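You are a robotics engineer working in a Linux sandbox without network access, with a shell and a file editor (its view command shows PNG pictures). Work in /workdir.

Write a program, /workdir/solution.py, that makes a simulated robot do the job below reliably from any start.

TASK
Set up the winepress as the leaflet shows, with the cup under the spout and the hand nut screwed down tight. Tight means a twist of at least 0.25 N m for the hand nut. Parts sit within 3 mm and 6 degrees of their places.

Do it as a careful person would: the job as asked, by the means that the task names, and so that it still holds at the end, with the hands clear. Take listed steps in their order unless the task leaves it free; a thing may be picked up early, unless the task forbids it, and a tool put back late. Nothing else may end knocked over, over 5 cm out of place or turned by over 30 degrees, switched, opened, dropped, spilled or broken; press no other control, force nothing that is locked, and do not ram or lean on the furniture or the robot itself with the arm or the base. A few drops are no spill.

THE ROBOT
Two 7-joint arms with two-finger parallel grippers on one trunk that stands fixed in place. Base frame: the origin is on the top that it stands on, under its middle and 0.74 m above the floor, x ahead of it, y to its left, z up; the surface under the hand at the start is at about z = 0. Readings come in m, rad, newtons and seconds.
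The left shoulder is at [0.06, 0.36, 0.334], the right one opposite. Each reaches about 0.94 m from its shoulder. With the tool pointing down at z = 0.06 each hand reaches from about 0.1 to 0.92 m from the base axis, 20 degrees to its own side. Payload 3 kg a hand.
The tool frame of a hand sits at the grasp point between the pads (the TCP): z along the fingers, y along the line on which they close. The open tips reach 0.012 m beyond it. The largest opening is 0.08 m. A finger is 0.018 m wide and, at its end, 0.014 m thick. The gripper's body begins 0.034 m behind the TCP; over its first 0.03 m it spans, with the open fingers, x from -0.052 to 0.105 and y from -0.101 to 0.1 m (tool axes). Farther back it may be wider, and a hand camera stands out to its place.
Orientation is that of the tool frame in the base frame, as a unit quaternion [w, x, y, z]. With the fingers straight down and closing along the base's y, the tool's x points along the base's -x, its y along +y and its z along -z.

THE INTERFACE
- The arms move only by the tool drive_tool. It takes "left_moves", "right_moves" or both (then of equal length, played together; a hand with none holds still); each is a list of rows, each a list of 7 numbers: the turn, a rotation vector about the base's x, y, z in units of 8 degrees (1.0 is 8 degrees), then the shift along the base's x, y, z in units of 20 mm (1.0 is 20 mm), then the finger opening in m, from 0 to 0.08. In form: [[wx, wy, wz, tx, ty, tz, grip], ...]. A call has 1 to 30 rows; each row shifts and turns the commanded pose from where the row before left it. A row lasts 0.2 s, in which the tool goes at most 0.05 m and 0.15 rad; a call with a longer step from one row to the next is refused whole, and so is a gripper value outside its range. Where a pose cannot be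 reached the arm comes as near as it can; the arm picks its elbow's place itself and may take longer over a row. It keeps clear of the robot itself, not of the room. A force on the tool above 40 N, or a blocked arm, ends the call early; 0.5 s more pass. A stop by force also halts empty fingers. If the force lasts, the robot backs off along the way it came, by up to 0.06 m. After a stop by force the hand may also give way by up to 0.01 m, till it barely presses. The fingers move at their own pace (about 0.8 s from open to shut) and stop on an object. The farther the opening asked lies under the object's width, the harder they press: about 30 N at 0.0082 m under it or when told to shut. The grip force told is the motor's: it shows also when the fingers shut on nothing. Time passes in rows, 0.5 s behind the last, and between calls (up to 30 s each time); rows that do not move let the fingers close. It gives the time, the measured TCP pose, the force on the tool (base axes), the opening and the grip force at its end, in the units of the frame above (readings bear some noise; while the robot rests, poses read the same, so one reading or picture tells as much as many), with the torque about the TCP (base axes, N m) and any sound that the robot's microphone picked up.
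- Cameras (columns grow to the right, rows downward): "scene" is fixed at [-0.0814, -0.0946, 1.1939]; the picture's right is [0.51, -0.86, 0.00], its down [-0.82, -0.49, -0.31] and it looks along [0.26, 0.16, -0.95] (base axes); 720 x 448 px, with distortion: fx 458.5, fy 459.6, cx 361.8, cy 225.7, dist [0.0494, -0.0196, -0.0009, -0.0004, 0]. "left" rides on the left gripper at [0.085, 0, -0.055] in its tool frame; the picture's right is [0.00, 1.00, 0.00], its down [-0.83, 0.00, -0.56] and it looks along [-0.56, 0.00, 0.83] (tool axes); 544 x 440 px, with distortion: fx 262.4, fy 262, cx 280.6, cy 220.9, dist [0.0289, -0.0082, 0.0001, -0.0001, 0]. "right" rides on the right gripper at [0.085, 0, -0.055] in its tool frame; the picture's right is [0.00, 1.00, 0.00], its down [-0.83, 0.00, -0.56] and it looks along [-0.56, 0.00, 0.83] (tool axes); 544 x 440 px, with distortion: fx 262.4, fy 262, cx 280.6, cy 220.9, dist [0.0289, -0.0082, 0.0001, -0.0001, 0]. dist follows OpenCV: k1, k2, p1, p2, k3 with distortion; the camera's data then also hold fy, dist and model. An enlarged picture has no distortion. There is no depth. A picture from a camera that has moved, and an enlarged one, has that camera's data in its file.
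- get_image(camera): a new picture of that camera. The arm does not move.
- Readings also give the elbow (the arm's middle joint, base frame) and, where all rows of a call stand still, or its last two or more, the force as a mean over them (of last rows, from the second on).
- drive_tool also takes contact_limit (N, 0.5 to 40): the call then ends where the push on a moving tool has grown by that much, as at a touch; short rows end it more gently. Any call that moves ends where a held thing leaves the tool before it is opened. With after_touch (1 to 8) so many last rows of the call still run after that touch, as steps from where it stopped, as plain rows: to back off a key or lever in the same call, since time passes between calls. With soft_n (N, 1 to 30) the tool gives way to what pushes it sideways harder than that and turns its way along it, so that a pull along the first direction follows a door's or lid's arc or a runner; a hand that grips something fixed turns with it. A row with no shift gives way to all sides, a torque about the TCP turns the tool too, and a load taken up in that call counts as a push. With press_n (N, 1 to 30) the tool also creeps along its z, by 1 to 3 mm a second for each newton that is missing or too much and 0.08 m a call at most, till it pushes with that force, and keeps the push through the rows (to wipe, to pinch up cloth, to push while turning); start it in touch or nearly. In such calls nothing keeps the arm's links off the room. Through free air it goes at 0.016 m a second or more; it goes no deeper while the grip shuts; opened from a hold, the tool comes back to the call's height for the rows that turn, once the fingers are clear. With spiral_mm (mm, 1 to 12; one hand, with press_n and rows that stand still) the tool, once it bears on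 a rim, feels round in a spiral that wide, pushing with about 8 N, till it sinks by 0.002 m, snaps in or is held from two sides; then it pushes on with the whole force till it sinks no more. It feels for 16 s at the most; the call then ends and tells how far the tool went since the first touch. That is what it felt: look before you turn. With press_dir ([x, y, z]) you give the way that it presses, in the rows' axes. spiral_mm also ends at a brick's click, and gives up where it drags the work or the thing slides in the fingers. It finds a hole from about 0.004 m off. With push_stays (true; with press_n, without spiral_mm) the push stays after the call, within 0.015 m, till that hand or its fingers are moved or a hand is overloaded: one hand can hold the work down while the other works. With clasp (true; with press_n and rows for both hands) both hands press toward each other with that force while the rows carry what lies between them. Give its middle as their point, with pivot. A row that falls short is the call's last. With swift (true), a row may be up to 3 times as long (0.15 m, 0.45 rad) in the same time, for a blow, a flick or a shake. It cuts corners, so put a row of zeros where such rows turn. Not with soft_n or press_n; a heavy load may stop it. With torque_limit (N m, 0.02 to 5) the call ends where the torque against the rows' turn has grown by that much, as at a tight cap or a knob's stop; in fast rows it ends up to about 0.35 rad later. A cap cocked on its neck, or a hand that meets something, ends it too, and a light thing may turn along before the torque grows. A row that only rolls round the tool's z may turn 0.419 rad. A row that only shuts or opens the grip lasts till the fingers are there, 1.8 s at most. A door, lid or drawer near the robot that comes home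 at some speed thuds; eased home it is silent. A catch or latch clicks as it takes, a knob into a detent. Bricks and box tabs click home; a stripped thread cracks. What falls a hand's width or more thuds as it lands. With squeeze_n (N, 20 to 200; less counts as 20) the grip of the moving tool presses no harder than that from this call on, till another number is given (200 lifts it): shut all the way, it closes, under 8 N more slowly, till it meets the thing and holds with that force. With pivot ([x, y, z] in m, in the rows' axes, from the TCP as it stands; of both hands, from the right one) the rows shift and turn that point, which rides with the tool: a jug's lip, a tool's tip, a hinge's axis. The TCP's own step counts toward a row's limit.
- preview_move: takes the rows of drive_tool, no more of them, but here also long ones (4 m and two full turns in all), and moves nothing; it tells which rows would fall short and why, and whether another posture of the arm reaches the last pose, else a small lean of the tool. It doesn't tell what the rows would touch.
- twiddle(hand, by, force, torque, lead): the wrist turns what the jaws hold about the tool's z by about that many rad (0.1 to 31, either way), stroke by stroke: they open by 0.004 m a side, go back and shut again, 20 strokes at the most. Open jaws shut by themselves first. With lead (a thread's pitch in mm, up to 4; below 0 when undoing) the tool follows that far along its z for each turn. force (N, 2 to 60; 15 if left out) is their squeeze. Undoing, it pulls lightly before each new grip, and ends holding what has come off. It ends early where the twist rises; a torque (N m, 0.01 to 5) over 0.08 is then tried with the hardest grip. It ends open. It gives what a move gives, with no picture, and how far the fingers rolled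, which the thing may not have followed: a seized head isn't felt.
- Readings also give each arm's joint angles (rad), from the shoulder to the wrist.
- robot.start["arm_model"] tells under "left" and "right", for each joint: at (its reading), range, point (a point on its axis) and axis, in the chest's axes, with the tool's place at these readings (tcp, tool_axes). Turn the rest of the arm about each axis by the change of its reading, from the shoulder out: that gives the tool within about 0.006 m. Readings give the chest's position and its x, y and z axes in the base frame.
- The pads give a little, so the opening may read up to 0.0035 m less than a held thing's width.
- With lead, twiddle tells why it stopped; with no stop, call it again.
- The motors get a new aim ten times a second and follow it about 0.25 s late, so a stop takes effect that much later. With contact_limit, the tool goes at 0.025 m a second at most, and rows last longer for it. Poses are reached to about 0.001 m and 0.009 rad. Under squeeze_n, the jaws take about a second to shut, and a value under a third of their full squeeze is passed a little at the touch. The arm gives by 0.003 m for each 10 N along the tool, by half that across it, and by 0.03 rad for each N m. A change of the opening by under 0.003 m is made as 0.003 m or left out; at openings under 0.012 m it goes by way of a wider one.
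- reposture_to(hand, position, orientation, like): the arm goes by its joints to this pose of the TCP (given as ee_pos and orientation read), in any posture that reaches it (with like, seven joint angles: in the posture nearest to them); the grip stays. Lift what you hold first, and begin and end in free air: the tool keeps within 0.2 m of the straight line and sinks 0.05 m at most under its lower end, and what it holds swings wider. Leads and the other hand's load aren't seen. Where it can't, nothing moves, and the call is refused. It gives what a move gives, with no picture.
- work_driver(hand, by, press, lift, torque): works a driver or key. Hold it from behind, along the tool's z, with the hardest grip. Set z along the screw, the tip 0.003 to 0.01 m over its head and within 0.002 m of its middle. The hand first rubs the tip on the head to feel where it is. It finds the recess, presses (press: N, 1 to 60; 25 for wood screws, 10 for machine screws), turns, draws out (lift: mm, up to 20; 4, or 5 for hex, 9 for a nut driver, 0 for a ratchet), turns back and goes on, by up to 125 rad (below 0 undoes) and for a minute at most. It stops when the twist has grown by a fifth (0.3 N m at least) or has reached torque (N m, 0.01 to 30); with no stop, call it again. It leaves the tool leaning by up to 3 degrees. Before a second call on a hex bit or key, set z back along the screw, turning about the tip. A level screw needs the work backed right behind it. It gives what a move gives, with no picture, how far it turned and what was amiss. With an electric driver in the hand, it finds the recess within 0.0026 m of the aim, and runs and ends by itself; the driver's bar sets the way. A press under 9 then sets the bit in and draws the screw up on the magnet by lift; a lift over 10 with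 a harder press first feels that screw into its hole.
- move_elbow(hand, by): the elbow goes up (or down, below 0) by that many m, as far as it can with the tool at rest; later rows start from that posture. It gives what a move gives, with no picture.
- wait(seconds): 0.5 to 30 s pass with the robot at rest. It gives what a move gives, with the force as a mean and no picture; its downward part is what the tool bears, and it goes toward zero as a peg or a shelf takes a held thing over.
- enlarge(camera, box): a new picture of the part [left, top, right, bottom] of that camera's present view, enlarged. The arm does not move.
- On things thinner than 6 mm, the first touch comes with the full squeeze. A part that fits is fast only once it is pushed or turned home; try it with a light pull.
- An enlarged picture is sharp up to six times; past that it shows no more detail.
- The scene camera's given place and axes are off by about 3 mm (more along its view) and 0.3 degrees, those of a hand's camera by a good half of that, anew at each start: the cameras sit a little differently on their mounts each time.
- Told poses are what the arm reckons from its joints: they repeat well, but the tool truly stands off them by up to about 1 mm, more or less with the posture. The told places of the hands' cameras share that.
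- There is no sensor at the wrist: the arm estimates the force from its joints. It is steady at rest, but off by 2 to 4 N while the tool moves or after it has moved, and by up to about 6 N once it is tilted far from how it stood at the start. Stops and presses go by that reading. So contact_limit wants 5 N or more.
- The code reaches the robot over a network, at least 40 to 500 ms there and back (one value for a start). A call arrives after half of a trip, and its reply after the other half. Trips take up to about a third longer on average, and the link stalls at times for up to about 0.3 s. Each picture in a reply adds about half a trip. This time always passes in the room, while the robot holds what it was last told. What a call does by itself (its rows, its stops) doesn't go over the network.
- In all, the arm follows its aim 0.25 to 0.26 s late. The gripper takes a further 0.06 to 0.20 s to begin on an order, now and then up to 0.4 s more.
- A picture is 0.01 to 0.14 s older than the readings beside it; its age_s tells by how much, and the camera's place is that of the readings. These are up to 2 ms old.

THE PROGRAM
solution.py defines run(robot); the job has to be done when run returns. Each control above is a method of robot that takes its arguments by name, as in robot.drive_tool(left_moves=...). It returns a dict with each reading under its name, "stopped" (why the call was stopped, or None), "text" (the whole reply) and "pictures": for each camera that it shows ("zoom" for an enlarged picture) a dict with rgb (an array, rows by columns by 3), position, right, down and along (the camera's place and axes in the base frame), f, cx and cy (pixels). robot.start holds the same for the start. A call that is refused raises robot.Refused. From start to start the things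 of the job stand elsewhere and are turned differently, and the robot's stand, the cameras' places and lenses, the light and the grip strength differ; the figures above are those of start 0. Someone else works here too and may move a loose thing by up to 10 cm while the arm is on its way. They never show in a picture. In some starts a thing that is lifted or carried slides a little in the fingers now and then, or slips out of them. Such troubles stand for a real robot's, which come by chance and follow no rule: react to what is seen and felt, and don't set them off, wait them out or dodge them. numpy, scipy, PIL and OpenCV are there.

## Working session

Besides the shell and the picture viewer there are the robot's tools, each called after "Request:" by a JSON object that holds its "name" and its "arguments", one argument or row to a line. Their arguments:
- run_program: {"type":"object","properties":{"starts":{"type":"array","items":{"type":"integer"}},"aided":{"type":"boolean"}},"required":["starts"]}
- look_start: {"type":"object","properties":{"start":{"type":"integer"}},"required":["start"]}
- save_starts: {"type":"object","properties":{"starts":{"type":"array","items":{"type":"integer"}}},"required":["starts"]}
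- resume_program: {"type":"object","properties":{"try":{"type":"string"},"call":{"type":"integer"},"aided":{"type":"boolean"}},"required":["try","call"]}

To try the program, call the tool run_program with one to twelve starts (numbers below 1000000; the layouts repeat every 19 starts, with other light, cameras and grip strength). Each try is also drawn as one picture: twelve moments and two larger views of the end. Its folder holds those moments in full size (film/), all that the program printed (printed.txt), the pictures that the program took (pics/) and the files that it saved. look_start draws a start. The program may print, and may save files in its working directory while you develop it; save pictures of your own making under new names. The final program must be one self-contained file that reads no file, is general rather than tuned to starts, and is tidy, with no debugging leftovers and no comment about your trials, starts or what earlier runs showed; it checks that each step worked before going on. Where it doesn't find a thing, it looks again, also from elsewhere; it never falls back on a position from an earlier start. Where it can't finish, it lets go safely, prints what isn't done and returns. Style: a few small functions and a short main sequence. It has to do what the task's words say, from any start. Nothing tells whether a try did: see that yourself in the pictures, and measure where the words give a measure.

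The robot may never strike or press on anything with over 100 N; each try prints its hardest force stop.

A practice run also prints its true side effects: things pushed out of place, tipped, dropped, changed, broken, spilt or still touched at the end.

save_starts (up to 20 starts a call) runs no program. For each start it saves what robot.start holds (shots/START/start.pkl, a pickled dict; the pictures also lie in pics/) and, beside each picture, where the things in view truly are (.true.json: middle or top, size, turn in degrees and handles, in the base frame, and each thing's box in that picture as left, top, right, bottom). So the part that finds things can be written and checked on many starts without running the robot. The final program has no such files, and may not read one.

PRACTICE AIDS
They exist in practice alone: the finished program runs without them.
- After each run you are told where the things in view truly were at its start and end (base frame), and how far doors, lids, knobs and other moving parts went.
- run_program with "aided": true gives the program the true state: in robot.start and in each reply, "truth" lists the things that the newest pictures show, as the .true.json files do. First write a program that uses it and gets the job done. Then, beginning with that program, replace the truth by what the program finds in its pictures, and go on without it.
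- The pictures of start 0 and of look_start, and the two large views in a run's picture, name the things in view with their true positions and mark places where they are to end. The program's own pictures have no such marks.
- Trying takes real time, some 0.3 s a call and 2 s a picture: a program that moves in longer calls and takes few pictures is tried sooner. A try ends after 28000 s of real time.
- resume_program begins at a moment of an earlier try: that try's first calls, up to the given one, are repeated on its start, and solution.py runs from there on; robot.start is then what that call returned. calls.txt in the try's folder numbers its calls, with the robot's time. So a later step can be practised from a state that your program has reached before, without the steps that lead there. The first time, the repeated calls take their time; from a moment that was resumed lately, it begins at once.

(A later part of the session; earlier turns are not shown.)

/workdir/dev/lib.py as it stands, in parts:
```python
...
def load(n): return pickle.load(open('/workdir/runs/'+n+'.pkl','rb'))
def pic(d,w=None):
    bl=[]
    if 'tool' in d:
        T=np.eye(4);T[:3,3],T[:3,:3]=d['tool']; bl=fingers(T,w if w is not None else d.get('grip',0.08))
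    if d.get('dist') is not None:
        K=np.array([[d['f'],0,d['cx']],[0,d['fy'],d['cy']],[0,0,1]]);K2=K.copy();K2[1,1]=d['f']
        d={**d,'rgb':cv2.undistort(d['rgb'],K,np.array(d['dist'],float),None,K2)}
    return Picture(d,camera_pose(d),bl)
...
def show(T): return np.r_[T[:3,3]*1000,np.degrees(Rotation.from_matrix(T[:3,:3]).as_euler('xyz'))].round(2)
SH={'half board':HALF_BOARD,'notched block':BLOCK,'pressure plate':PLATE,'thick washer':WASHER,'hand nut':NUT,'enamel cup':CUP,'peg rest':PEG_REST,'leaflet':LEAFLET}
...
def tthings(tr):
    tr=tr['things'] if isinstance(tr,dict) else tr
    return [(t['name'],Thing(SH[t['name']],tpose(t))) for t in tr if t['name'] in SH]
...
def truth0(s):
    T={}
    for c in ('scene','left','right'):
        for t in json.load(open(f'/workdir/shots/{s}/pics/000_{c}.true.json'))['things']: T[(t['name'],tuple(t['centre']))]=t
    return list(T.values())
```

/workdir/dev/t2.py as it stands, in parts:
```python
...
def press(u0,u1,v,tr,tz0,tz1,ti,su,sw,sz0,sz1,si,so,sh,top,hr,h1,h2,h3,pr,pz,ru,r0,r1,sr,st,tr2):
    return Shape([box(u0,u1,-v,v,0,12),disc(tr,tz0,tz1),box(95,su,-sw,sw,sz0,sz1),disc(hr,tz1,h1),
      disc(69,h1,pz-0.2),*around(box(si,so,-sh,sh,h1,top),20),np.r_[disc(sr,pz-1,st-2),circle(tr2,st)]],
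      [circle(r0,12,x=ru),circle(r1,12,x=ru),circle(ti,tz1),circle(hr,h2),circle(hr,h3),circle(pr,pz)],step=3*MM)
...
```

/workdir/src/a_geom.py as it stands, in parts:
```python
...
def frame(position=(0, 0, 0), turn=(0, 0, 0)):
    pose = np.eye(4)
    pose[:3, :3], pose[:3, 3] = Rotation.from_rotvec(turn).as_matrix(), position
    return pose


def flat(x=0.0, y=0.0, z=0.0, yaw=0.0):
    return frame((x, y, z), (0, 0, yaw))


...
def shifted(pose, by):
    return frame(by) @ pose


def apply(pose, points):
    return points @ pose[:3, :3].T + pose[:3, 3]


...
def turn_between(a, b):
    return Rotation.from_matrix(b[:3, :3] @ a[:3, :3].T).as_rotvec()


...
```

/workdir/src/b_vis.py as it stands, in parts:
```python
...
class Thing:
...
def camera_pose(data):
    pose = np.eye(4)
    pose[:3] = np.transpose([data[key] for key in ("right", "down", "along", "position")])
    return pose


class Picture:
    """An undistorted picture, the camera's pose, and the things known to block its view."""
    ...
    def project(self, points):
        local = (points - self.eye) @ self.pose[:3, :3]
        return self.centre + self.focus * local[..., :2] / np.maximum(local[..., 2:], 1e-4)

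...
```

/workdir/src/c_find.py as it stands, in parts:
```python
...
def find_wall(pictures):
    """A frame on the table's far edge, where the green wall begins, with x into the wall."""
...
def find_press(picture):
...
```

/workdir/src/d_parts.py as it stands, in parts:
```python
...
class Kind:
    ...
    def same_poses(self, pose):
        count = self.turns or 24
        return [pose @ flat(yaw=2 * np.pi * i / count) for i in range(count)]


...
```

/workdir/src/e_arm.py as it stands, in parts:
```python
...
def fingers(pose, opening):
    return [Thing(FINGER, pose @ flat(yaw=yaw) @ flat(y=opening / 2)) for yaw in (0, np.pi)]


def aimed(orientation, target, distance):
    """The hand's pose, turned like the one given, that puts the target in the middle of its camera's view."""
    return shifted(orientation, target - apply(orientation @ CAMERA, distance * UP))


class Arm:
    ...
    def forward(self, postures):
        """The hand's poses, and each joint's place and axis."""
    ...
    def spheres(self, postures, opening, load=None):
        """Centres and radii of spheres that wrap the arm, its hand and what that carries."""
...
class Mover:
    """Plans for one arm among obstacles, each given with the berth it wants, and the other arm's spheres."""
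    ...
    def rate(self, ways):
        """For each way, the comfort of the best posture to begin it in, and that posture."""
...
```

```bash
cd /workdir; cat dev/base.py; cat dev/e8.py; cat dev/t11.py; cat dev/e6.py | head -80; ls runs; ls runs/010_start0 | head -30
```

```text
import numpy as np, cv2, pickle
from scipy.spatial.transform import Rotation as Rot
DOWN = np.diag([-1.0, 1.0, -1.0])
def Rz(a): return Rot.from_rotvec([0,0,a]).as_matrix()
def Ry(a): return Rot.from_rotvec([0,a,0]).as_matrix()
def Rx(a): return Rot.from_rotvec([a,0,0]).as_matrix()
class Bot:
    def __init__(s, robot):
        s.r = robot; s.last = dict(robot.start); s.grip = {'left':0.08,'right':0.08}; s.n=0
    def upd(s, r):
        s.last.update(r); return r
    def pose(s, h):
        q = s.last[h+'_orientation']
        return np.array(s.last[h+'_ee_pos']), Rot.from_quat([q[1],q[2],q[3],q[0]]).as_matrix()
    def rows(s, h, p, R=None, step=0.04, astep=0.13):
        p0,R0 = s.pose(h)
        if R is None: R=R0
        w = Rot.from_matrix(R@R0.T).as_rotvec(); d = np.array(p)-p0
        n = int(max(1,np.ceil(np.linalg.norm(d)/step), np.ceil(np.linalg.norm(w)/astep)))
        return [[*(w/n/np.radians(8)), *(d/n/0.02), s.grip[h]] for _ in range(n)]
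    def go(s, h, p, R=None, step=0.04, astep=0.13, **kw):
        rows = [[float(x) for x in r] for r in s.rows(h,p,R,step,astep)]
        for i in range(0,len(rows),30):
            r = s.upd(s.r.drive_tool(**{h+'_moves':rows[i:i+30]}, **kw))
            if r['stopped']: print('STOP', r['stopped']); break
        p1,R1 = s.pose(h)
        print('go',h,np.round(p,4),'err',np.round((p1-p)*1000,1), 'pics', list(r.get('pictures',{})), 't', r['t'])
        return r
    def zoom(s, cam, box):
        r = s.r.enlarge(camera=cam, box=[int(b) for b in box]); return r['pictures']['zoom']
    def img(s, cam):
        r = s.r.get_image(camera=cam); return r['pictures'][cam]
CAM_P = np.array([0.085,0,-0.055])
CAM_R = np.array([[0,1,0],[-0.8274,0,-0.5616],[-0.5616,0,0.8274]]).T
def look_pose(target, dist, tilt, az):
    """camera looks at target; tilt from vertical, toward azimuth az"""
    R = Rz(az)@Ry(0.5963-tilt)@DOWN
    along = R@CAM_R[:,2]
    c = np.array(target)-dist*along
    return c-R@CAM_P, R
def proj(pic, P):
    d = np.atleast_2d(P)-pic['position']
    z = d@pic['along']
    return np.stack([pic['cx']+pic['f']*(d@pic['right'])/z, pic['cy']+pic.get('fy',pic['f'])*(d@pic['down'])/z],-1)
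def zoom_at(b,h,target,half):
    p,R = b.pose(h)
    c = p+R@CAM_P; A = R@CAM_R
    v = A.T@(np.array(target)-c)
    u = np.array([280.6,220.9])+262*v[:2]/v[2]; s = 262*half/v[2]
    return b.zoom(h,[u[0]-s*1.236,u[1]-s,u[0]+s*1.236,u[1]+s])
def yawlean(R):
    y=R[:,1]; psi=np.arctan2(-y[0],y[1]); z=Rz(-psi)@R[:,2]
    return psi, np.arctan2(-z[0],-z[2])
def RR(psi,th=0): return Rz(psi)@Ry(th)@DOWN
def goy(b,h,p,psi,th=0,**kw):
    """move with unwrapped yaw"""
    p0,R0=b.pose(h); y0,t0=yawlean(R0)
    prev=b.__dict__.setdefault('psi',{'left':0,'right':0})[h]
    y0=prev+(y0-prev+np.pi)%(2*np.pi)-np.pi
    n=int(max(1,np.ceil(np.linalg.norm(p-p0)/0.04),np.ceil(np.hypot(psi-y0,th-t0)/0.13)))
    rows=[];Rp=R0
    for i in range(1,n+1):
        R=RR(y0+(psi-y0)*i/n,t0+(th-t0)*i/n)
        rows.append([float(x) for x in [*(Rot.from_matrix(R@Rp.T).as_rotvec()/np.radians(8)),*((p-p0)/n/0.02),b.grip[h]]]);Rp=R
    for i in range(0,len(rows),30):
        r=b.upd(b.r.drive_tool(**{h+'_moves':rows[i:i+30]},**kw))
        if r['stopped']: print('STOP',r['stopped']);break
    b.psi[h]=psi
    p1,R1=b.pose(h)
    print('goy',h,np.round(p,4),np.round(np.degrees([psi,th])),'err',np.round((p1-p)*1000,1),round(np.degrees(Rot.from_matrix(R1@RR(psi,th).T).magnitude()),1),'F',r[h+'_contact_force'],'q',r[h+'_joint angles'],'t',r['t'])
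    return r
def grip(b,h,w,**kw):
    b.grip[h]=w
    r=b.upd(b.r.drive_tool(**{h+'_moves':[[0,0,0,0,0,0,w]]},**kw))
    print('grip',w,r[h+'_grip_width'],r[h+'_finger_force'],r['stopped'],r['t'])
    return r
def truth(b,name=None):
    r=b.r.get_image(camera='scene')
    t=r['truth']; t=t['things'] if isinstance(t,dict) and 'things' in t else t
    return t
def run(robot):
    b = Bot(robot); out={'start':robot.start}
    D=np.radians; A=np.array
    ch={s:Chain(robot.start,s) for s in ('left','right')}
    rest=A([0,-0.3,0,2.3,0,1.2,0])
    def jump(h,p,R):
        q,e=ch[h].ik(rest,p,R,rest=rest,gain=0.2)
        x,y,z,w=Rot.from_matrix(R).as_quat()
        t0=b.last['t']
        try:
            r=b.upd(robot.reposture_to(hand=h,position=[float(v) for v in p],orientation=[w,x,y,z],like=[float(v) for v in q[0]]))
        except robot.Refused as ex:
            print('refused',ex); return
        print(h,'jump',np.round(b.pose(h)[0]-p,4),np.round(r[h+'_joint angles']-q[0],3),r['t']-t0,r['stopped'])
    def shot(n,h,box=(0,0,544,440)):
        r=robot.enlarge(camera=h,box=[int(v) for v in box]); b.upd(r)
        out[n]=r['pictures']['zoom']; out[n]['tool']=b.pose(h); out[n]['truth']=r['truth']; out[n]['grip']=b.last[h+'_grip_width']
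        return r['truth']
    def zoom(n,h,target,half):
        p,R = b.pose(h); c = p+R@CAM_P; Ax = R@CAM_R
        v = Ax.T@(np.array(target)-c)
        u = np.array([280.6,220.9])+262*v[:2]/v[2]; s = 262*half/v[2]
        try: shot(n,h,[u[0]-s*1.236,u[1]-s,u[0]+s*1.236,u[1]+s])
        except robot.Refused as ex: print('refused',ex)
    order=['left','right'] if b.pose('left')[0][1]+b.pose('right')[0][1]<0 else ['right','left']
    for h in order:
        sg=1 if h=='left' else -1
        jump(h,*look_pose([0.36,0.32*sg,0],0.55,0,0))
    seen=set()
    for h in order:
        T=shot('wide1_'+h,h)
        out['raw1_'+h]=b.img(h)
        shot('fing_'+h,h,(110,250,450,400))
        for i,t in enumerate(T):
            key=(t['name'],tuple(t['centre']))
            if key in seen or t['name'] in('peg rest','leaflet') or (t['centre'][1]>0.03)!=(h=='left'): continue
            seen.add(key); zoom(f'z_{h}_{i}_{t["name"]}',h,t['centre'],0.085)
    jump('right',*look_pose([0.30,-0.55,0],0.55,0,D(-40))); shot('wide3_right','right')
    jump('left',*look_pose([0.36,0.0,0],0.55,0,D(-60))); shot('wide2_left','left')
    jump('left',*look_pose([0.30,0.55,0],0.55,0,D(40))); shot('wide3_left','left')
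    jump('right',*look_pose([0.36,0.0,0],0.55,0,D(60))); shot('wide2_right','right')
    pickle.dump(out,open('e8.pkl','wb'))
exec(open('dev/lib.py').read())
for s in (0,1,2,3,6,8,9):
    E=load(f'010_start{s}/e8'); P=None
    for k in ('wide1_left','wide2_left','wide1_right','wide2_right'):
        d=E[k]; p=pic(d); T=np.eye(4);T[:3,3],T[:3,:3]=d['tool']
        if P is None: P=find_press(p)
        q=Picture(d,T@CAMERA,p.blockers)
        print(s,k,show(inverse(T@CAMERA)@p.pose),[show(fit(x,refit(x,P,0.008),[3*MM]*3+[.4*DEG]*3).pose) for x in (p,q)])
def run(robot):
    b = Bot(robot); out={}
    b.upd(robot.wait(seconds=0.5))
    b.psi={'left':-0.7,'right':0}
    D=np.radians
    A=np.array
    C=A([0.3947,0.0507,0])
    goy(b,'left',A([0.35,0.5,0.42]),0)
    def shot(n,h):
        out[n]=b.zoom(h,[0,0,544,440]); out[n]['tool']=b.pose(h)
    def tr(h,name=''):
        r=robot.get_image(camera='scene')
        for t in r['truth']:
            if name in t['name'] and t['centre'][2]>0.05: print('   TRUTH',t['name'],t['centre'],t['yaw'],t['tilt'],t['foot_top_z'])
    def short(r): print('   ',[l for l in r['text'].split('\n') if not l.startswith(('left_','chest','right_elbow'))])
    h='right'
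    p=A([0.183,0.176,0.017]); b.grip[h]=0.08;n='nut'
    goy(b,h,A([0.3,-0.1,0.36]),D(52))
    goy(b,h,p+[0,0,0.30],D(52))
    goy(b,h,p+[0,0,0.08],D(52)); shot(f'{n}_h',h)
    goy(b,h,p,D(52),contact_limit=8)
    grip(b,h,0.0)
    goy(b,h,p+[0,0,0.29],D(52)); shot(f'{n}_in',h); tr(h,n)
    goy(b,h,C+[0,0,0.30],D(100))
    goy(b,h,C+[0,0,0.247+0.006+0.017],D(100)); shot(f'{n}_pre',h); tr(h,n)
    r=goy(b,h,C+[0,0,0.24],D(100),contact_limit=7); shot(f'{n}_down',h); tr(h,n)
    short(r)
    for i in range(3):
        r=b.upd(robot.drive_tool(right_moves=[[0,0,-20/8,0,0,0,0]]*3,press_n=5)); short(r); tr(h,n)
    r=b.upd(robot.twiddle(hand=h,by=6.28,force=15,torque=0.4,lead=3)); short(r); tr(h,n)
    r=b.upd(robot.twiddle(hand=h,by=6.28,force=15,torque=0.4,lead=3)); short(r); tr(h,n)
    r=b.upd(robot.twiddle(hand=h,by=31,force=15,torque=0.4,lead=3)); short(r); tr(h)
    pickle.dump(out,open('e6.pkl','wb'))
002_start14
003_start0
004_start0
005_start0
006_start0
007_start0
008_start0
009_start0
010_start0
010_start1
010_start2
010_start3
010_start4
010_start5
010_start6
010_start7
010_start8
010_start9
calls.txt
e8.pkl
film
film.png
pics
printed.txt
solution.py
```

View /workdir/start0/pics/000_scene.png

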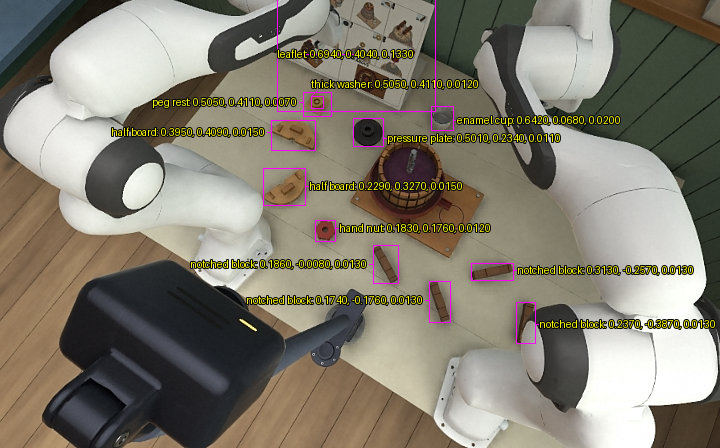

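```bash
cd /workdir; export OMP_NUM_THREADS=1 OPENBLAS_NUM_THREADS=1; cat > dev/t12.py <<'EOF'
exec(open('dev/lib.py').read())
out={}
for s in range(19):
    st=pickle.load(open(f'shots/{s}/start.pkl','rb'))
    ps={c:pic(st['pictures'][c]) for c in st['pictures']}
    wall=find_wall([ps['left'],ps['right']])
    P=max((find_press(p) for p in ps.values()),key=lambda t:t.score)
    tt=tthings(truth0(s))
    print(s,show(wall)[[0,1,5]],show(P.pose)[[0,1,5]],round(P.score,2),len(tt),sorted(n[:5] for n,_ in tt) if len(tt)!=12 else '', np.round(st['left_joint angles'],1),np.round(st['right_joint angles'],1))
    out[s]=dict(wall=wall,press=P.pose,things=[(n,t.pose) for n,t in tt])
pickle.dump(out,open('dev/layouts.pkl','wb'))
print(st.keys())
EOF
python dev/t12.py; ls my | head -50
```

```text
0 [828.   0.   0.] [393.79  50.77 -89.85] 0.8 12  [-0.  -0.5 -0.   2.5 -0.   1.2 -0. ] [ 0.4 -0.1  0.1  2.   0.   1.3  0.5]
1 [828.   0.   0.] [395.15  52.72 -89.96] 0.75 12  [ 0.2  0.3  0.1  1.6 -0.   1.2  0.4] [-0.1 -0.2 -0.   2.2  0.   1.2 -0.1]
2 [828.   0.   0.] [396.42  49.88 -89.76] 0.71 12  [ 0.1 -0.4  0.2  2.3  0.1  1.2  0.2] [ 0.1 -0.1  0.1  1.9  0.   1.3  0.1]
3 [828.   0.   0.] [393.57 -54.66 -89.74] 0.84 12  [ 0.3  0.2  0.1  1.7 -0.   1.2  0.4] [ 0.  -0.5  0.1  2.4  0.   1.2  0.1]
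4 [827.97  -7.23  -0.5 ] [396.46 151.86 -89.83] 0.84 9 ['ename', 'half ', 'hand ', 'notch', 'notch', 'notch', 'notch', 'press', 'thick'] [ 0.1 -0.4  0.2  2.2  0.1  1.3  0.3] [ 0.2 -0.3  0.1  2.2  0.   1.2  0.3]
5 [ 441.23 -441.23  -45.  ] [ 316.94   51.29 -135.37] 0.71 12  [ 0.4 -0.2  0.2  2.1  0.   1.2  0.6] [ 0.1 -0.7  0.1  2.4  0.1  1.4  0.2]
6 [824.   0.   0.] [393.77  46.71 -91.43] 0.71 11 ['ename', 'half ', 'half ', 'hand ', 'leafl', 'notch', 'notch', 'notch', 'notch', 'press', 'thick'] [ 0.1 -0.3  0.1  2.   0.   1.4  0.2] [ 0.2 -0.1  0.1  2.   0.   1.2  0.3]
7 [819.97   7.16   0.5 ] [399.74 144.18 -90.1 ] 0.75 11 ['ename', 'half ', 'half ', 'hand ', 'leafl', 'notch', 'notch', 'notch', 'peg r', 'press', 'thick'] [ 0.1 -0.1  0.1  2.1  0.   1.2  0.2] [ 0.3  0.   0.1  1.8 -0.   1.3  0.3]
8 [823.97   7.19   0.5 ] [397.    51.14 -90.19] 0.78 12  [ 0.1 -0.4  0.1  2.3  0.   1.2  0.2] [ 0.2 -0.1  0.1  2.   0.   1.2  0.2]
9 [832.   0.   0.] [393.82  45.24 -91.03] 0.73 11 ['ename', 'half ', 'half ', 'hand ', 'leafl', 'notch', 'notch', 'notch', 'notch', 'press', 'thick'] [ 0.3  0.2  0.1  1.6 -0.   1.4  0.3] [ 0.1 -0.4  0.1  2.3  0.   1.2  0.2]
10 [828.   0.   0.] [0. 0. 0.] 0.0 11 ['ename', 'half ', 'half ', 'leafl', 'notch', 'notch', 'notch', 'notch', 'peg r', 'press', 'thick'] [ 0.3 -0.1  0.1  2.1  0.   1.1  0.4] [ 0.1 -0.1  0.   2.1  0.   1.1  0.1]
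11 [819.97   7.16   0.5 ] [399.64 -44.73 -90.34] 0.75 10 ['ename', 'half ', 'half ', 'hand ', 'notch', 'notch', 'notch', 'notch', 'press', 'thick'] [ 0.6  0.2  0.1  1.7 -0.   1.2  0.7] [-0.2 -0.6 -0.1  2.4 -0.   1.4 -0.2]
12 [828.   0.   0.] [387.06 155.01 -90.44] 0.7 11 ['ename', 'half ', 'half ', 'leafl', 'notch', 'notch', 'notch', 'notch', 'peg r', 'press', 'thick'] [-0.2 -0.3 -0.   2.1 -0.   1.3 -0.2] [ 0.3  0.2  0.1  1.6 -0.   1.3  0.4]
13 [780.   0.   0.] [355.65  48.18 -90.58] 0.74 10 ['ename', 'half ', 'half ', 'hand ', 'notch', 'notch', 'notch', 'notch', 'press', 'thick'] [ 0.4 -0.   0.1  1.8  0.   1.4  0.4] [ 0.  -0.3 -0.   2.2 -0.   1.3  0. ]
14 [827.97   7.23   0.5 ] [395.43  42.55 -90.18] 0.74 12  [ 0.4 -0.1  0.1  2.1  0.   1.1  0.5] [ 0.1 -0.4  0.1  2.4  0.   1.1  0.2]
15 [832.   0.   0.] [ 392.78 -150.37  -89.94] 0.75 10 ['ename', 'half ', 'half ', 'hand ', 'leafl', 'notch', 'notch', 'notch', 'press', 'thick'] [ 0.5  0.1  0.2  1.6 -0.   1.4  0.6] [-0.1 -0.7 -0.   2.4 -0.   1.4 -0.2]
16 [828.   0.   0.] [400.74  51.29 -89.59] 0.72 10 ['ename', 'half ', 'half ', 'hand ', 'notch', 'notch', 'notch', 'notch', 'press', 'thick'] [ 0.5  0.1  0.1  1.7 -0.   1.4  0.6] [ 0.  -0.6  0.   2.4  0.   1.4  0. ]
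17 [832.   0.   0.] [399.28  56.1  -89.85] 0.75 12  [ 0.3  0.1  0.1  1.9 -0.   1.2  0.4] [ 0.1 -0.3  0.2  2.4  0.1  1.1  0.2]
18 [828.   0.   0.] [395.93 -50.13 -90.08] 0.61 10 ['ename', 'half ', 'half ', 'hand ', 'notch', 'notch', 'notch', 'notch', 'press', 'thick'] [ 0.6  0.1  0.1  1.7 -0.   1.3  0.8] [-0.2 -0.8 -0.1  2.6 -0.   1.3 -0.3]
dict_keys(['stopped', 'text', 't', 'left_ee_pos', 'left_orientation', 'left_contact_force', 'left_ft_torque', 'left_grip_width', 'left_finger_force', 'left_joint angles', 'left_elbow', 'right_ee_pos', 'right_orientation', 'right_contact_force', 'right_ft_torque', 'right_grip_width', 'right_finger_force', 'right_joint angles', 'right_elbow', 'chest position', 'chest axes', 'pictures', 'arm_model'])
h_a.png
m.png
m2.png
rows.pkl
sc_a.png
sc_b.png
scenes0.png
scenes1.png
scenes2.png
t7.txt
```

```bash
cd /workdir; cat dev/e5.py; cut -c1-230 runs/007_start0/printed.txt | sed -n 1,40p; echo ....; cut -c1-420 runs/008_start0/printed.txt | sed -n 8,40p
```

```text
def run(robot):
    b = Bot(robot); out={}
    b.upd(robot.wait(seconds=0.5))
    b.psi={'left':-1.57,'right':0}
    D=np.radians
    A=np.array
    C=A([0.3947,0.0507,0])
    goy(b,'left',A([0.35,0.5,0.42]),0)
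    def shot(n,h):
        out[n]=b.zoom(h,[0,0,544,440]); out[n]['tool']=b.pose(h)
    def tr(h,name):
        r=robot.get_image(camera=h)
        for t in r['truth']:
            if name in t['name'] and t['centre'][2]>0.05: print('   TRUTH',t['name'],t['centre'],t['yaw'],t['tilt'],t['foot_top_z'])
    h='right'
    for k,(c,yaw,slot,psi,g,z) in enumerate([((0.237,-0.387),15,(0,0.03),0,(0.0505,0,0.0265),0.152),((0.313,-0.257),-47,(0,-0.03),0,(0.0505,0,0.0265),0.152),
            ((0.174,-0.176),47,(0.03,0),90,(0.04,0,0.021),0.172),((0.186,-0.008),59,(-0.03,0),90,(0.04,0,0.021),0.172)]):
        p=A([*c,0])+Rz(D(yaw))@A(g)
        b.grip[h]=0.045
        goy(b,h,p+[0,0,0.27],D(yaw))
        goy(b,h,p+[0,0,0.08],D(yaw)); shot(f'bl{k}_h',h)
        goy(b,h,p,D(yaw),contact_limit=8)
        grip(b,h,0.0)
        goy(b,h,p+[0,0,0.28],D(yaw)); shot(f'bl{k}_in',h); tr(h,'block')
        q=C+[*slot,z]+Rz(D(psi))@A(g)
        goy(b,h,q+[0,0,0.12],D(psi))
        goy(b,h,q+[0,0,0.025],D(psi)); shot(f'bl{k}_pre',h); tr(h,'block')
        r=goy(b,h,q+[0,0,-0.002],D(psi),contact_limit=5); shot(f'bl{k}_down',h)
        grip(b,h,0.025)
        goy(b,h,q+A([0,0,0.03]),D(psi),contact_limit=6); 
        goy(b,h,q+A([0,0,0.14]),D(psi)); shot(f'bl{k}_post',h); tr(h,'block')
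    goy(b,h,A([0.35,-0.45,0.40]),0,0)
    h='left'
    for n,c,yaw,gz,foot,z,w in [('plate',(0.501,0.234),-45,0.020,0,0.198,0.06),('washer',(0.505,0.411),-45,0.017,0.008,0.219,0.06)]:
        p=A([*c,gz]); b.grip[h]=w
        goy(b,h,p+[0,0,0.28],D(yaw))
        goy(b,h,p+[0,0,0.08],D(yaw)); shot(f'{n}_h',h)
        goy(b,h,p,D(yaw),contact_limit=8)
        grip(b,h,0.0)
        goy(b,h,p+[0,0,0.29],D(yaw)); shot(f'{n}_in',h); tr(h,n)
        q=C+[0,0,z+gz-foot]
        goy(b,h,C+[0,0,0.30],D(-45))
        goy(b,h,C+[0,0,0.247+0.006+gz-foot],D(-45)); shot(f'{n}_pre',h); tr(h,n)
        r=goy(b,h,q+[0,0,-0.002],D(-45),contact_limit=5); shot(f'{n}_down',h); tr(h,n)
        grip(b,h,0.05)
        goy(b,h,C+A([0,0,0.33]),D(-45)); shot(f'{n}_post',h); tr(h,n)
    p=A([0.183,0.176,0.017]); yaw=-128+30+60; b.grip[h]=0.08;n='nut'
    goy(b,h,p+[0,0,0.30],D(-68))
    goy(b,h,p+[0,0,0.08],D(-68)); shot(f'{n}_h',h)
    goy(b,h,p,D(-68),contact_limit=8)
    grip(b,h,0.0)
    goy(b,h,p+[0,0,0.29],D(-68)); shot(f'{n}_in',h); tr(h,n)
    goy(b,h,C+[0,0,0.30],D(-45))
    goy(b,h,C+[0,0,0.247+0.006+0.017],D(-45)); shot(f'{n}_pre',h); tr(h,n)
    r=goy(b,h,C+[0,0,0.24],D(-45),contact_limit=5); shot(f'{n}_down',h); tr(h,n)
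    print(r['text'])
    robot.wait(seconds=0.5)
    pickle.dump(out,open('e5.pkl','wb'))
goy left [0.35 0.5  0.42] [0. 0.] err [-0.4  0.2  0.2] 0.4 F [-1.1, -3.1, 0.5] q [0.347, -0.946, -0.562, 2.503, -0.452, 1.506, 0.026] t 108.8
goy right [ 0.2858 -0.3739  0.2965] [15.  0.] err [-0.7 -0.6 -0.6] 0.4 F [1.8, -0.1, 1.1] q [-0.579, -1.265, 0.499, 2.995, 0.48, 1.389, -0.766] t 110.5
goy right [ 0.2858 -0.3739  0.1065] [15.  0.] err [ -0.5  -0.3 156.4] 0.4 F [1.3, 0.1, 0.0] q [-0.778, -1.381, 0.756, 3.033, 0.747, 1.468, -0.965] t 111.8
goy right [ 0.2858 -0.3739  0.0265] [15.  0.] err [ -0.6  -0.4 236.9] 0.4 F [1.6, -0.2, -0.1] q [-0.794, -1.396, 0.764, 3.032, 0.757, 1.482, -0.977] t 114.2
grip 0.0 0.0 15.6 None 115.7
goy right [ 0.2858 -0.3739  0.3065] [15.  0.] err [-0.5 -0.9  0.5] 0.2 F [1.2, -1.0, 0.4] q [-0.794, -1.379, 0.63, 2.948, 0.62, 1.534, -0.941] t 117.0
goy right [0.4452 0.0807 0.2985] [0. 0.] err [-0.5  0.  -0.8] 0.4 F [0.5, -1.4, 0.2] q [-1.045, -1.031, 1.494, 1.894, 1.037, 1.478, 0.209] t 121.8
goy right [0.4452 0.0807 0.2035] [0. 0.] err [ 0.8 -0.7 -0.4] 0.3 F [1.3, -0.1, 1.4] q [-1.08, -1.019, 1.691, 1.984, 1.096, 1.264, 0.185] t 123.3
goy right [0.4452 0.0807 0.1765] [0. 0.] err [0.2 0.6 0.9] 0.3 F [1.7, 0.8, 1.4] q [-1.108, -0.984, 1.775, 1.995, 1.077, 1.178, 0.201] t 126.4
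grip 0.025 0.0245 0.0 None 128.4
goy right [0.4452 0.0807 0.2085] [0. 0.] err [-0.5  1.1 -0.6] 0.2 F [1.7, 0.0, 0.1] q [-1.082, -0.953, 1.719, 1.986, 1.03, 1.218, 0.22] t 130.6
goy right [0.4452 0.0807 0.3185] [0. 0.] err [-0.6 -0.7  0.3] 0.4 F [1.0, -0.2, -0.2] q [-1.023, -0.866, 1.532, 1.887, 0.888, 1.398, 0.279] t 132.2
goy right [ 0.3474 -0.2939  0.2965] [-47.   0.] err [ 0.7  0.6 -0.4] 0.3 F [1.4, -0.7, 0.7] q [-0.712, -1.187, 0.85, 2.803, 0.784, 1.417, 0.365] t 136.2
goy right [ 0.3474 -0.2939  0.1065] [-47.   0.] err [-0.2  0.2  0.8] 0.5 F [1.3, -1.2, 0.6] q [-0.915, -0.834, 1.524, 2.927, 1.326, 0.867, 0.192] t 138.2
goy right [ 0.3474 -0.2939  0.0265] [-47.   0.] err [ 0.4 -0.3  0. ] 0.3 F [0.9, 0.0, 0.0] q [-1.283, -0.838, 1.991, 2.82, 1.684, 0.752, -0.021] t 142.9
grip 0.0 0.0192 30.2 None 144.4
goy right [ 0.3474 -0.2939  0.3065] [-47.   0.] err [-0.4 -0.3 -0.3] 0.3 F [0.7, -0.6, -0.4] q [-0.698, -1.168, 0.813, 2.786, 0.74, 1.426, 0.375] t 146.7
   TRUTH notched block [0.312, -0.257, 0.293] -46.0 0 [0.28, 0.306]
goy right [0.4452 0.0207 0.2985] [0. 0.] err [0.3 0.8 0.3] 0.6 F [1.6, -0.5, -0.9] q [-0.93, -0.787, 1.478, 2.082, 0.834, 1.272, 0.208] t 150.6
goy right [0.4452 0.0207 0.2035] [0. 0.] err [ 0.4 -1.  -1.1] 0.3 F [0.8, -0.4, -0.1] q [-1.037, -0.834, 1.691, 2.157, 0.963, 1.112, 0.143] t 152.3
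   TRUTH notched block [0.395, 0.019, 0.19] 1.0 0 [0.177, 0.203]
STOP stopped in row 1 (right hand): the force on the tool changed by as much as was asked; the commanded pose now lies on the row's line, as far along as the tool got
goy right [0.4452 0.0207 0.1765] [0. 0.] err [0.3 0.2 3.7] 0.4 F [1.1, -0.5, 2.0] q [-1.068, -0.846, 1.749, 2.162, 0.997, 1.075, 0.122] t 155.6
grip 0.025 0.0252 0.1 None 157.6
goy right [0.4452 0.0207 0.2085] [0. 0.] err [-0.2 -0.3 -0.4] 0.3 F [1.0, -0.5, 0.4] q [-1.023, -0.824, 1.679, 2.161, 0.953, 1.108, 0.148] t 159.6
goy right [0.4452 0.0207 0.3185] [0. 0.] err [-0.1 -0.1  0.4] 0.1 F [0.6, -0.8, 0.1] q [-0.915, -0.768, 1.443, 2.054, 0.792, 1.309, 0.225] t 161.1
   TRUTH notched block [0.395, 0.02, 0.167] 1.0 0 [0.154, 0.18]
goy right [ 0.2013 -0.1467  0.291 ] [47.  0.] err [ 0.5  0.3 -0.6] 0.3 F [1.8, 0.7, 0.2] q [0.164, -1.292, 0.764, 2.911, 0.733, 1.457, -0.492] t 164.7
goy right [ 0.2013 -0.1467  0.101 ] [47.  0.] err [ 0.8  1.8 28.9] 0.7 F [0.3, -0.6, 0.5] q [0.005, -1.723, 1.595, 3.032, 1.604, 1.724, -0.709] t 166.7
goy right [ 0.2013 -0.1467  0.021 ] [47.  0.] err [0.1 0.3 0. ] 0.2 F [0.9, -0.6, 1.0] q [-0.133, -1.382, 2.004, 2.951, 1.963, 1.307, -0.777] t 172.6
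grip 0.0 0.0196 30.1 None 174.0
goy right [ 0.2013 -0.1467  0.301 ] [47.  0.] err [   0.8    1.4 -197.4] 0.2 F [0.9, -0.3, 0.2] q [-0.012, -1.274, 1.604, 3.033, 1.573, 1.274, -0.721] t 175.7
   TRUTH notched block [0.174, -0.175, 0.096] -133.0 0 [0.083, 0.109]
   TRUTH notched block [0.395, 0.02, 0.167] 1.0 0 [0.154, 0.18]
goy right [0.4247 0.0907 0.313 ] [90.  0.] err [ 0.5 -0.1  0. ] 0.3 F [0.8, 0.1, -1.4] q [-0.972, -0.873, 1.529, 1.909, 0.892, 1.389, -1.255] t 180.1
goy right [0.4247 0.0907 0.218 ] [90.  0.] err [ 0.3 -0.7 -1.5] 0.3 F [2.2, 0.4, 0.8] q [-1.018, -0.937, 1.693, 2.009, 1.019, 1.22, -1.318] t 181.6
   TRUTH notched block [0.425, 0.05, 0.209] -90.0 0 [0.196, 0.222]
   TRUTH notched block [0.395, 0.02, 0.167] 1.0 0 [0.154, 0.18]
goy right [0.4247 0.0907 0.191 ] [90.  0.] err [-0.3  0.3  1.3] 0.4 F [1.4, -1.0, 2.5] q [-1.042, -0.969, 1.737, 2.009, 1.056, 1.204, -1.332] t 184.7
grip 0.025 0.0246 0.1 None 186.5
....
   TRUTH hand nut [0.183, 0.176, 0.303] -128.0 1 [0.29, 0.315]
goy right [0.3947 0.0507 0.3   ] [100.   0.] err [-0.2 -0.1  0.2] 0.2 F [1.2, -0.4, -1.8] q [-0.681, 0.38, 1.655, 2.157, -0.435, 1.063, -0.539] t 304.5
goy right [0.3947 0.0507 0.27  ] [100.   0.] err [ 0.2 -0.1  0.6] 0.4 F [0.3, -0.6, -1.1] q [-0.592, 0.377, 1.543, 2.192, -0.452, 0.991, -0.529] t 305.6
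   TRUTH hand nut [0.395, 0.05, 0.265] -80.0 0 [0.253, 0.277]
STOP stopped in row 1 (right hand): the force on the tool changed by as much as was asked; the commanded pose now lies on the row's line, as far along as the tool got
goy right [0.3947 0.0507 0.24  ] [100.   0.] err [ 0.  -0.6 14.6] 0.2 F [0.4, 1.8, -3.4] q [-0.545, 0.38, 1.487, 2.213, -0.473, 0.949, -0.525] t 308.6
   TRUTH hand nut [0.395, 0.05, 0.25] -80.0 0 [0.238, 0.262]
    ['t: 308.6', 'right_ee_pos: [0.3947, 0.0501, 0.2546]', 'right_orientation: [0.0, 0.767, -0.641, 0.0]', 'right_contact_force: [0.4, 1.8, -3.4]', 'right_ft_torque: [0.06, -0.1, 0.06]', 'right_grip_width: 0.0495', 'right_finger_force: 30.0', 'right_joint angles: [-0.545, 0.38, 1.487, 2.213, -0.473, 0.949, -0.525]', "right joints allow a turn about the tool's z of: [2.793, -3.491]", "stopped in row 1 (right hand): th
    ['t: 311.6', 'right_ee_pos: [0.3948, 0.0501, 0.2541]', 'right_orientation: [0.001, -0.343, 0.939, 0.001]', 'right_contact_force: [2.5, -6.9, 0.3]', 'right_ft_torque: [0.36, 0.57, -0.12]', 'right_grip_width: 0.0495', 'right_finger_force: 30.2', 'right_joint angles: [-0.414, 0.155, 1.318, 2.232, -0.194, 0.878, 0.326]', "right joints allow a turn about the tool's z of: [1.745, -4.538]"]
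   TRUTH hand nut [0.395, 0.05, 0.249] -140.0 0 [0.237, 0.261]
    ['t: 313.8', 'right_ee_pos: [0.3948, 0.0501, 0.2539]', 'right_orientation: [0.002, 0.172, 0.985, 0.001]', 'right_contact_force: [2.5, -4.6, 0.8]', 'right_ft_torque: [0.23, 0.22, 0.17]', 'right_grip_width: 0.0495', 'right_finger_force: 29.6', 'right_joint angles: [-0.23, 0.093, 1.127, 2.234, -0.113, 0.867, 1.314]', "right joints allow a turn about the tool's z of: [0.698, -5.585]"]
   TRUTH hand nut [0.395, 0.05, 0.249] 160.0 0 [0.237, 0.261]
    ['t: 316.0', 'right_ee_pos: [0.3948, 0.05, 0.2536]', 'right_orientation: [0.002, 0.531, 0.848, 0.0]', 'right_contact_force: [1.2, -4.4, 0.5]', 'right_ft_torque: [0.15, 0.18, 0.12]', 'right_grip_width: 0.0495', 'right_finger_force: 29.5', 'right_joint angles: [-0.138, 0.08, 1.033, 2.232, -0.096, 0.871, 2.073]', 'right hand out of reach, approached as far as the arm can: row 3 (row 3: joint 7 at its end (1 is at th
   TRUTH hand nut [0.395, 0.05, 0.249] 116.0 0 [0.237, 0.261]
    ['t: 355.0', 'right_ee_pos: [0.3948, 0.0501, 0.2506]', 'right_orientation: [0.004, 0.848, -0.53, -0.001]', 'right_contact_force: [0.4, -0.4, 0.6]', 'right_mean force: [0.52, -0.37, 0.8]', 'right_ft_torque: [0.2, 0.01, 0.02]', 'right_grip_width: 0.0746', 'right_finger_force: 0.2', 'right_joint angles: [0.017, 0.077, 0.876, 2.229, -0.073, 0.874, -1.084]', 'fingers rolled: 6.283', 'strokes: 4']
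   TRUTH hand nut [0.395, 0.05, 0.247] 116.0 0 [0.235, 0.259]
    ['t: 386.0', 'right_ee_pos: [0.3949, 0.0501, 0.2495]', 'right_orientation: [0.008, 0.848, -0.53, -0.003]', 'right_contact_force: [1.4, -0.5, 0.3]', 'right_mean force: [1.43, -0.39, -0.02]', 'right_ft_torque: [0.22, 0.13, 0.13]', 'right_grip_width: 0.0746', 'right_finger_force: 0.0', 'right_joint angles: [0.185, 0.072, 0.705, 2.225, -0.054, 0.88, -1.1]', 'fingers rolled: 6.283', 'strokes: 4']
   TRUTH hand nut [0.395, 0.05, 0.245] 116.0 0 [0.233, 0.257]
    ['t: 454.7', 'right_ee_pos: [0.3948, 0.0501, 0.2423]', 'right_orientation: [-0.002, 0.377, 0.926, -0.003]', 'right_contact_force: [2.0, -1.2, -0.4]', 'right_mean force: [1.93, -1.41, -0.3]', 'right_ft_torque: [0.32, 0.22, 0.05]', 'right_grip_width: 0.0746', 'right_finger_force: 0.0', 'right_joint angles: [0.463, 0.066, 0.426, 2.239, -0.033, 0.846, 1.682]', 'fingers rolled: 18.5', 'strokes: 7']
   TRUTH half board [0.361, 0.05, 0.155] 90.0 0 [0.14, 0.17]
   TRUTH notched block [0.424, 0.049, 0.184] -90.0 3 [0.168, 0.199]
   TRUTH half board [0.43, 0.05, 0.155] -90.0 0 [0.14, 0.17]
   TRUTH notched block [0.365, 0.049, 0.184] -90.0 3 [0.168, 0.199]
   TRUTH notched block [0.394, 0.019, 0.167] 0.0 0 [0.154, 0.18]
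   TRUTH pressure plate [0.394, 0.05, 0.207] -70.0 3 [0.194, 0.221]
   TRUTH thick washer [0.394, 0.051, 0.221] -88.0 3 [0.217, 0.226]
   TRUTH hand nut [0.395, 0.05, 0.239] 136.0 0 [0.227, 0.251]
```

```bash
cd /workdir; cat > src/f_hand.py <<'EOF'


# ---------------------------------------------------------------- the robot's controls

class Trouble(Exception):
    """Something did not go as planned; the message tells what."""


class Hand:
    """An arm with its gripper and camera. load is what it holds, in the tool's frame."""

    def __init__(self, robot, name):
        self.robot, self.name, self.arm = robot, name, Arm(robot.start, name)
        self.readings, self.lens = dict(robot.start), robot.start["pictures"][name]
        self.opening, self.mount, self.load = 0.08, np.eye(4), None

    def call(self, control, **arguments):
        """Runs a control; gives why it was stopped, or None."""
        try:
            self.readings.update(getattr(self.robot, control)(**arguments))
        except self.robot.Refused as refusal:
            raise Trouble(f"{control} was refused: {refusal}") from None
        return self.readings["stopped"]

    def reading(self, name):
        return np.array(self.readings[f"{self.name}_{name}"])

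    @property
    def posture(self):
        return self.reading("joint angles")

    @property
    def pose(self):
        return frame(self.reading("ee_pos"), Rotation.from_quat(np.roll(self.reading("orientation"), -1)).as_rotvec())

    @property
    def held(self):
        return Thing(self.load.shape, self.pose @ self.load.pose)

    def drive(self, goal, **guards):
        turn, shift = turn_between(self.pose, goal), (goal - self.pose)[:3, 3]
        count = int(max(np.linalg.norm(shift) / 0.02, np.linalg.norm(turn) / 0.08)) + 1
        row = [*(turn / count / (8 * DEG)).tolist(), *(shift / count / 0.02).tolist(), self.opening]
        return self.call("drive_tool", **{f"{self.name}_moves": [row] * min(count, 30)}, **guards)

    def feel(self, goal):
        """Goes toward the goal till it is there or touches something; gives the distance left."""
        for _ in range(4):
            before = self.pose
            if not self.drive(goal, contact_limit=8) or gap(before, self.pose) < 1.5 * MM:
                break
        return gap(self.pose, goal)

    def grip(self, opening, **limits):
        self.opening = float(min(opening, 0.08))
        self.call("drive_tool", **{f"{self.name}_moves": [[0, 0, 0, 0, 0, 0, self.opening]]}, **limits)

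    def jump(self, posture):
        goal = self.arm.forward(posture[None])[0][0]
        return self.call("reposture_to", hand=self.name, position=goal[:3, 3].tolist(), like=posture.tolist(),
                         orientation=np.roll(Rotation.from_matrix(goal[:3, :3]).as_quat(), 1).tolist())

    def picture(self, thing=None):
        """The camera's whole view, or the part of it around the thing."""
        size = np.array(np.shape(self.lens["rgb"])[1::-1])
        middle, half = size / 2, size / 2
        if thing:
            pixels = Picture(self.lens, self.pose @ CAMERA).project(apply(thing.pose, thing.shape.corners))
            low, high = np.clip(pixels.min(0), 0, size), np.clip(pixels.max(0), 0, size)
            half = half * np.clip(1.35 * ((high - low) / size).max(), 0.2, 1)
            middle = np.clip((low + high) / 2, half, size - half)
        self.call("enlarge", camera=self.name, box=np.r_[middle - half, middle + half].round().astype(int).tolist())
        data = self.readings["pictures"]["zoom"]
        return Picture(data, camera_pose(data) @ self.mount, fingers(self.pose, self.reading("grip_width")))
EOF
cat > src/g_bench.py <<'EOF'


# ---------------------------------------------------------------- getting about

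class Bench:
    """The two hands, and what is known to stand where."""

    def __init__(self, robot):
        self.hands = [Hand(robot, name) for name in HANDS]
        self.wall = self.press = self.leaflet = self.rest = None
        self.loose, self.seated = [], []
        self.bases = [Thing(POLE, flat())] + [Thing(ARM_BASE, flat(*hand.arm.points[0, :2])) for hand in self.hands]

    def other(self, hand):
        return self.hands[hand is self.hands[0]]

    def things(self, but=None):
        """Everything that may hide something else."""
        known = [*self.bases, self.press, self.leaflet, *self.loose, *self.seated]
        return [thing for thing in known if thing and thing is not but]

    def mover(self, hand, opening, load=None, but=None, at_seat=False, other_posture=PARKED):
        """A planner for the hand. At a seat it may dip into the press, as the grasps leave room for that."""
        obstacles = [(Thing(WALL, self.wall), 0.03)] + [(base, 0.02) for base in self.bases]
        obstacles += [(part, 4 * MM) for part in self.loose + self.seated * (not at_seat) if part is not but]
        if self.press:
            obstacles.append((Thing(PRESS_BULK, self.press.pose), -0.012 if at_seat else 3 * MM))
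        if self.leaflet:
            obstacles.append((Thing(LEAFLET_BULK, self.leaflet.pose), 0.008))
        return Mover(hand.arm, opening, load, obstacles, self.other(hand).arm.spheres(other_posture[None], 0.08))

    @property
    def floor(self):
        """The height above which fast moves meet nothing unknown."""
        return 0.055 if self.press and self.leaflet else 0.29


def travel(bench, hand, posture):
    """Takes the hand through free air to the posture."""
    mover = bench.mover(hand, hand.reading("grip_width"), hand.load, other_posture=bench.other(hand).posture)
    route = mover.route(hand.posture, posture, bench.floor)
    if route is None:
        raise Trouble(f"no free route for the {hand.name} arm")
    for stop in route:
        if stopped := hand.jump(stop):
            raise Trouble(stopped)


def park(bench, hand):
    if np.abs(hand.posture - PARKED).max() > 0.1:
        travel(bench, hand, PARKED)


def go(bench, hand, posture):
    park(bench, bench.other(hand))
    travel(bench, hand, posture)
    hand.call("wait", seconds=0.5)
EOF
cat > src/i_plan.py <<'EOF'


# ---------------------------------------------------------------- choosing hands and grasps

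LIFT = 0.08


@dataclass
class Choice:
    """A way for a hand to take hold of a part, or to bring it to a pose."""
    comfort: float = -np.inf
    hand: Hand = None
    grasp: np.ndarray = None
    part: Thing = None
    pose: np.ndarray = None
    posture: np.ndarray = None


def best(choices):
    return max(choices, key=lambda choice: choice.comfort, default=Choice())


def way_to_part(shape, pose, grasp):
    at = pose @ grasp
    return [aimed(at, apply(pose, shape.middle), 0.17), shifted(at, 0.045 * UP), at, shifted(at, LIFT * UP)]


def way_to_seat(step, seat, pose, grasp):
    return [shifted(pose @ grasp, seat[:3, :3] @ offset) for offset in [*step.way, (0, 0, 0)]]


def way_back(pose):
    return pose @ frame((0, 0, -0.07))


def taking(bench, hand, kind, part, grasp):
    poses = kind.same_poses(part.pose)
    mover = bench.mover(hand, min(kind.width + 0.024, 0.08), but=part)
    comforts, postures = mover.rate([way_to_part(kind.shape, pose, grasp) for pose in poses])
    return best(Choice(comfort, hand, grasp, part, pose, posture)
                for comfort, pose, posture in zip(comforts, poses, postures))


def seating(bench, hand, step, seat, grasp):
    poses = step.kind.same_poses(seat)
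    ways = [way_to_seat(step, seat, pose, grasp) for pose in poses]
    mover = bench.mover(hand, step.kind.width + step.play, at_seat=True)
    comforts, postures = mover.rate([way + [way_back(way[-1])] for way in ways])
    return best(Choice(comfort, hand, grasp, None, pose, posture)
                for comfort, pose, posture in zip(comforts, poses, postures))
EOF
cat > dev/t13.py <<'EOF'
exec(open('dev/lib.py').read())
L=pickle.load(open('dev/layouts.pkl','rb'))
class R: pass
for s in [int(a) for a in sys.argv[1:]] or range(19):
    r=R(); r.start=pickle.load(open(f'shots/{s}/start.pkl','rb'))
    b=Bench(r); l=L[s]; b.wall=l['wall']; b.press=Thing(PRESS,l['press'] if s!=10 else flat(0.395,-0.05,0,-np.pi/2))
    for n,p in l['things']:
        if n=='leaflet': b.leaflet=Thing(LEAFLET,p)
        elif n!='peg rest': b.loose.append(Thing(SH[n],p))
    print('start',s,show(b.press.pose)[[0,1,5]]); t0=time.time()
    for step in STEPS:
        line_=''
        for seat in step.seats:
            line_+=' seat['+' '.join('%4.1f'%seating(b,h,step,b.press.pose@seat,g).comfort for h in b.hands for g in step.grasps)+']'
        for part in b.loose:
            if part.shape is step.kind.shape:
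                line_+=' (%.2f,%.2f)['%tuple(part.middle[:2])+' '.join('%4.1f'%taking(b,h,step.kind,part,g).comfort for h in b.hands for g in step.grasps)+']'
        print('  ',step.name[:6],line_.replace('-inf','  --'))
    print('  time',round(time.time()-t0,1))
EOF
export OMP_NUM_THREADS=1 OPENBLAS_NUM_THREADS=1; python dev/t13.py 0 1 5 15
```

```text
start 0 [393.79  50.77 -89.85]
   cup un  seat[ 1.3  2.0  1.9  1.9] (0.64,0.07)[ 1.8   --  1.9  1.9]
   half b  seat[ 1.2  1.1   --  1.2] seat[  --  1.2  1.2  0.8] (0.23,0.33)[  --   --   --   --] (0.39,0.41)[ 1.3  1.5   --   --]
   lower   seat[ 1.8  1.9  1.8  1.9] seat[ 1.8  1.9  1.8  1.9] (0.24,-0.39)[ 1.7   --   --   --] (0.17,-0.18)[  --   --   --   --] (0.19,-0.01)[  --   --   --   --] (0.31,-0.26)[ 1.6   --   --   --]
   upper   seat[ 2.0  2.0  2.0  2.0] seat[ 2.0  2.0  2.0  2.0] (0.24,-0.39)[ 1.7   --   --   --] (0.17,-0.18)[  --   --   --   --] (0.19,-0.01)[  --   --   --   --] (0.31,-0.26)[ 1.6   --   --   --]
   pressu  seat[ 2.0  2.0] (0.50,0.23)[ 1.9   --]
   washer  seat[ 2.0  2.0] (0.51,0.41)[ 2.0   --]
   hand n  seat[ 2.0  2.0] (0.18,0.18)[  --   --]
  time 3.1
start 1 [395.15  52.72 -89.96]
   cup un  seat[ 1.3  2.0  1.9  1.9] (0.52,-0.30)[ 1.2  1.8  2.0  2.0]
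   half b  seat[ 1.2  1.1   --  1.2] seat[  --  1.2  1.2  0.8] (0.18,0.04)[  --   --   --  1.2] (0.33,0.34)[  --   --   --   --]
   lower   seat[ 1.8  1.9  1.8  1.9] seat[ 1.8  1.9  1.8  1.9] (0.31,-0.41)[  --   --  0.6   --] (0.21,-0.18)[ 1.7  1.8   --   --] (0.62,-0.06)[ 1.1  1.0  1.6  1.4] (0.63,-0.19)[  --  1.0  1.9  2.0]
   upper   seat[ 2.0  2.0  2.0  2.0] seat[ 2.0  2.0  2.0  2.0] (0.31,-0.41)[  --   --  0.6   --] (0.21,-0.18)[ 1.5  1.8   --   --] (0.62,-0.06)[ 1.0   --  2.0  1.3] (0.63,-0.19)[  --   --  1.8  2.0]
   pressu  seat[ 2.0  2.0] (0.63,0.04)[ 1.1  1.2]
   washer  seat[ 2.0  2.0] (0.49,0.25)[ 2.0   --]
   hand n  seat[ 2.0  2.0] (0.14,0.18)[  --   --]
  time 2.9
start 5 [ 316.94   51.29 -135.37]
   cup un  seat[  --   --   --   --] (0.33,-0.22)[ 1.9  1.1  1.5  1.8]
   half b  seat[ 1.2  1.2   --  1.2] seat[ 1.0  1.1  1.2   --] (0.39,0.40)[  --  2.0   --   --] (0.48,0.22)[ 1.4  2.0   --   --]
   lower   seat[ 1.8  1.9  1.8  1.9] seat[ 1.9  1.9  1.8  1.9] (0.13,0.12)[  --   --   --   --] (0.33,-0.34)[  --  0.9   --   --] (0.07,-0.12)[  --   --   --   --] (0.20,-0.23)[  --   --   --   --]
   upper   seat[ 1.9  2.0  2.0  2.0] seat[ 1.9  1.9  2.0  2.0] (0.13,0.12)[  --   --   --   --] (0.33,-0.34)[  --  0.9   --   --] (0.07,-0.12)[  --   --   --   --] (0.20,-0.23)[  --   --   --   --]
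   pressu  seat[ 2.0  1.9] (0.42,-0.13)[  --  2.0]
   washer  seat[ 2.0  1.9] (0.58,0.15)[ 2.0  1.9]
   hand n  seat[ 2.0  1.9] (0.70,0.28)[ 1.6   --]
  time 3.1
start 15 [ 392.78 -150.37  -89.94]
   cup un  seat[  --   --  1.7  1.9] (0.63,-0.32)[  --   --  2.0  1.9]
   half b  seat[  --   --  0.6  1.2] seat[  --   --  1.2   --] (0.14,0.04)[  --   --   --   --] (0.35,0.06)[ 1.7   --  1.8   --]
   lower   seat[ 1.8  1.9  1.8  1.9] seat[ 1.8  1.9  1.8  1.9] (0.31,-0.42)[  --   --   --   --] (0.44,-0.49)[  --   --  2.0  2.0] (0.20,-0.20)[  --   --   --   --]
   upper   seat[ 1.8  2.0  2.0  2.0] seat[ 1.4  2.0  2.0  2.0] (0.31,-0.42)[  --   --   --   --] (0.44,-0.49)[  --   --  2.0  2.0] (0.20,-0.20)[  --   --   --   --]
   pressu  seat[ 2.0  2.0] (0.53,0.04)[ 2.0  1.1]
   washer  seat[ 2.0  2.0] (0.53,0.13)[ 1.9  1.3]
   hand n  seat[ 2.0  2.0] (0.38,0.18)[ 1.6  1.9]
  time 2.8
```

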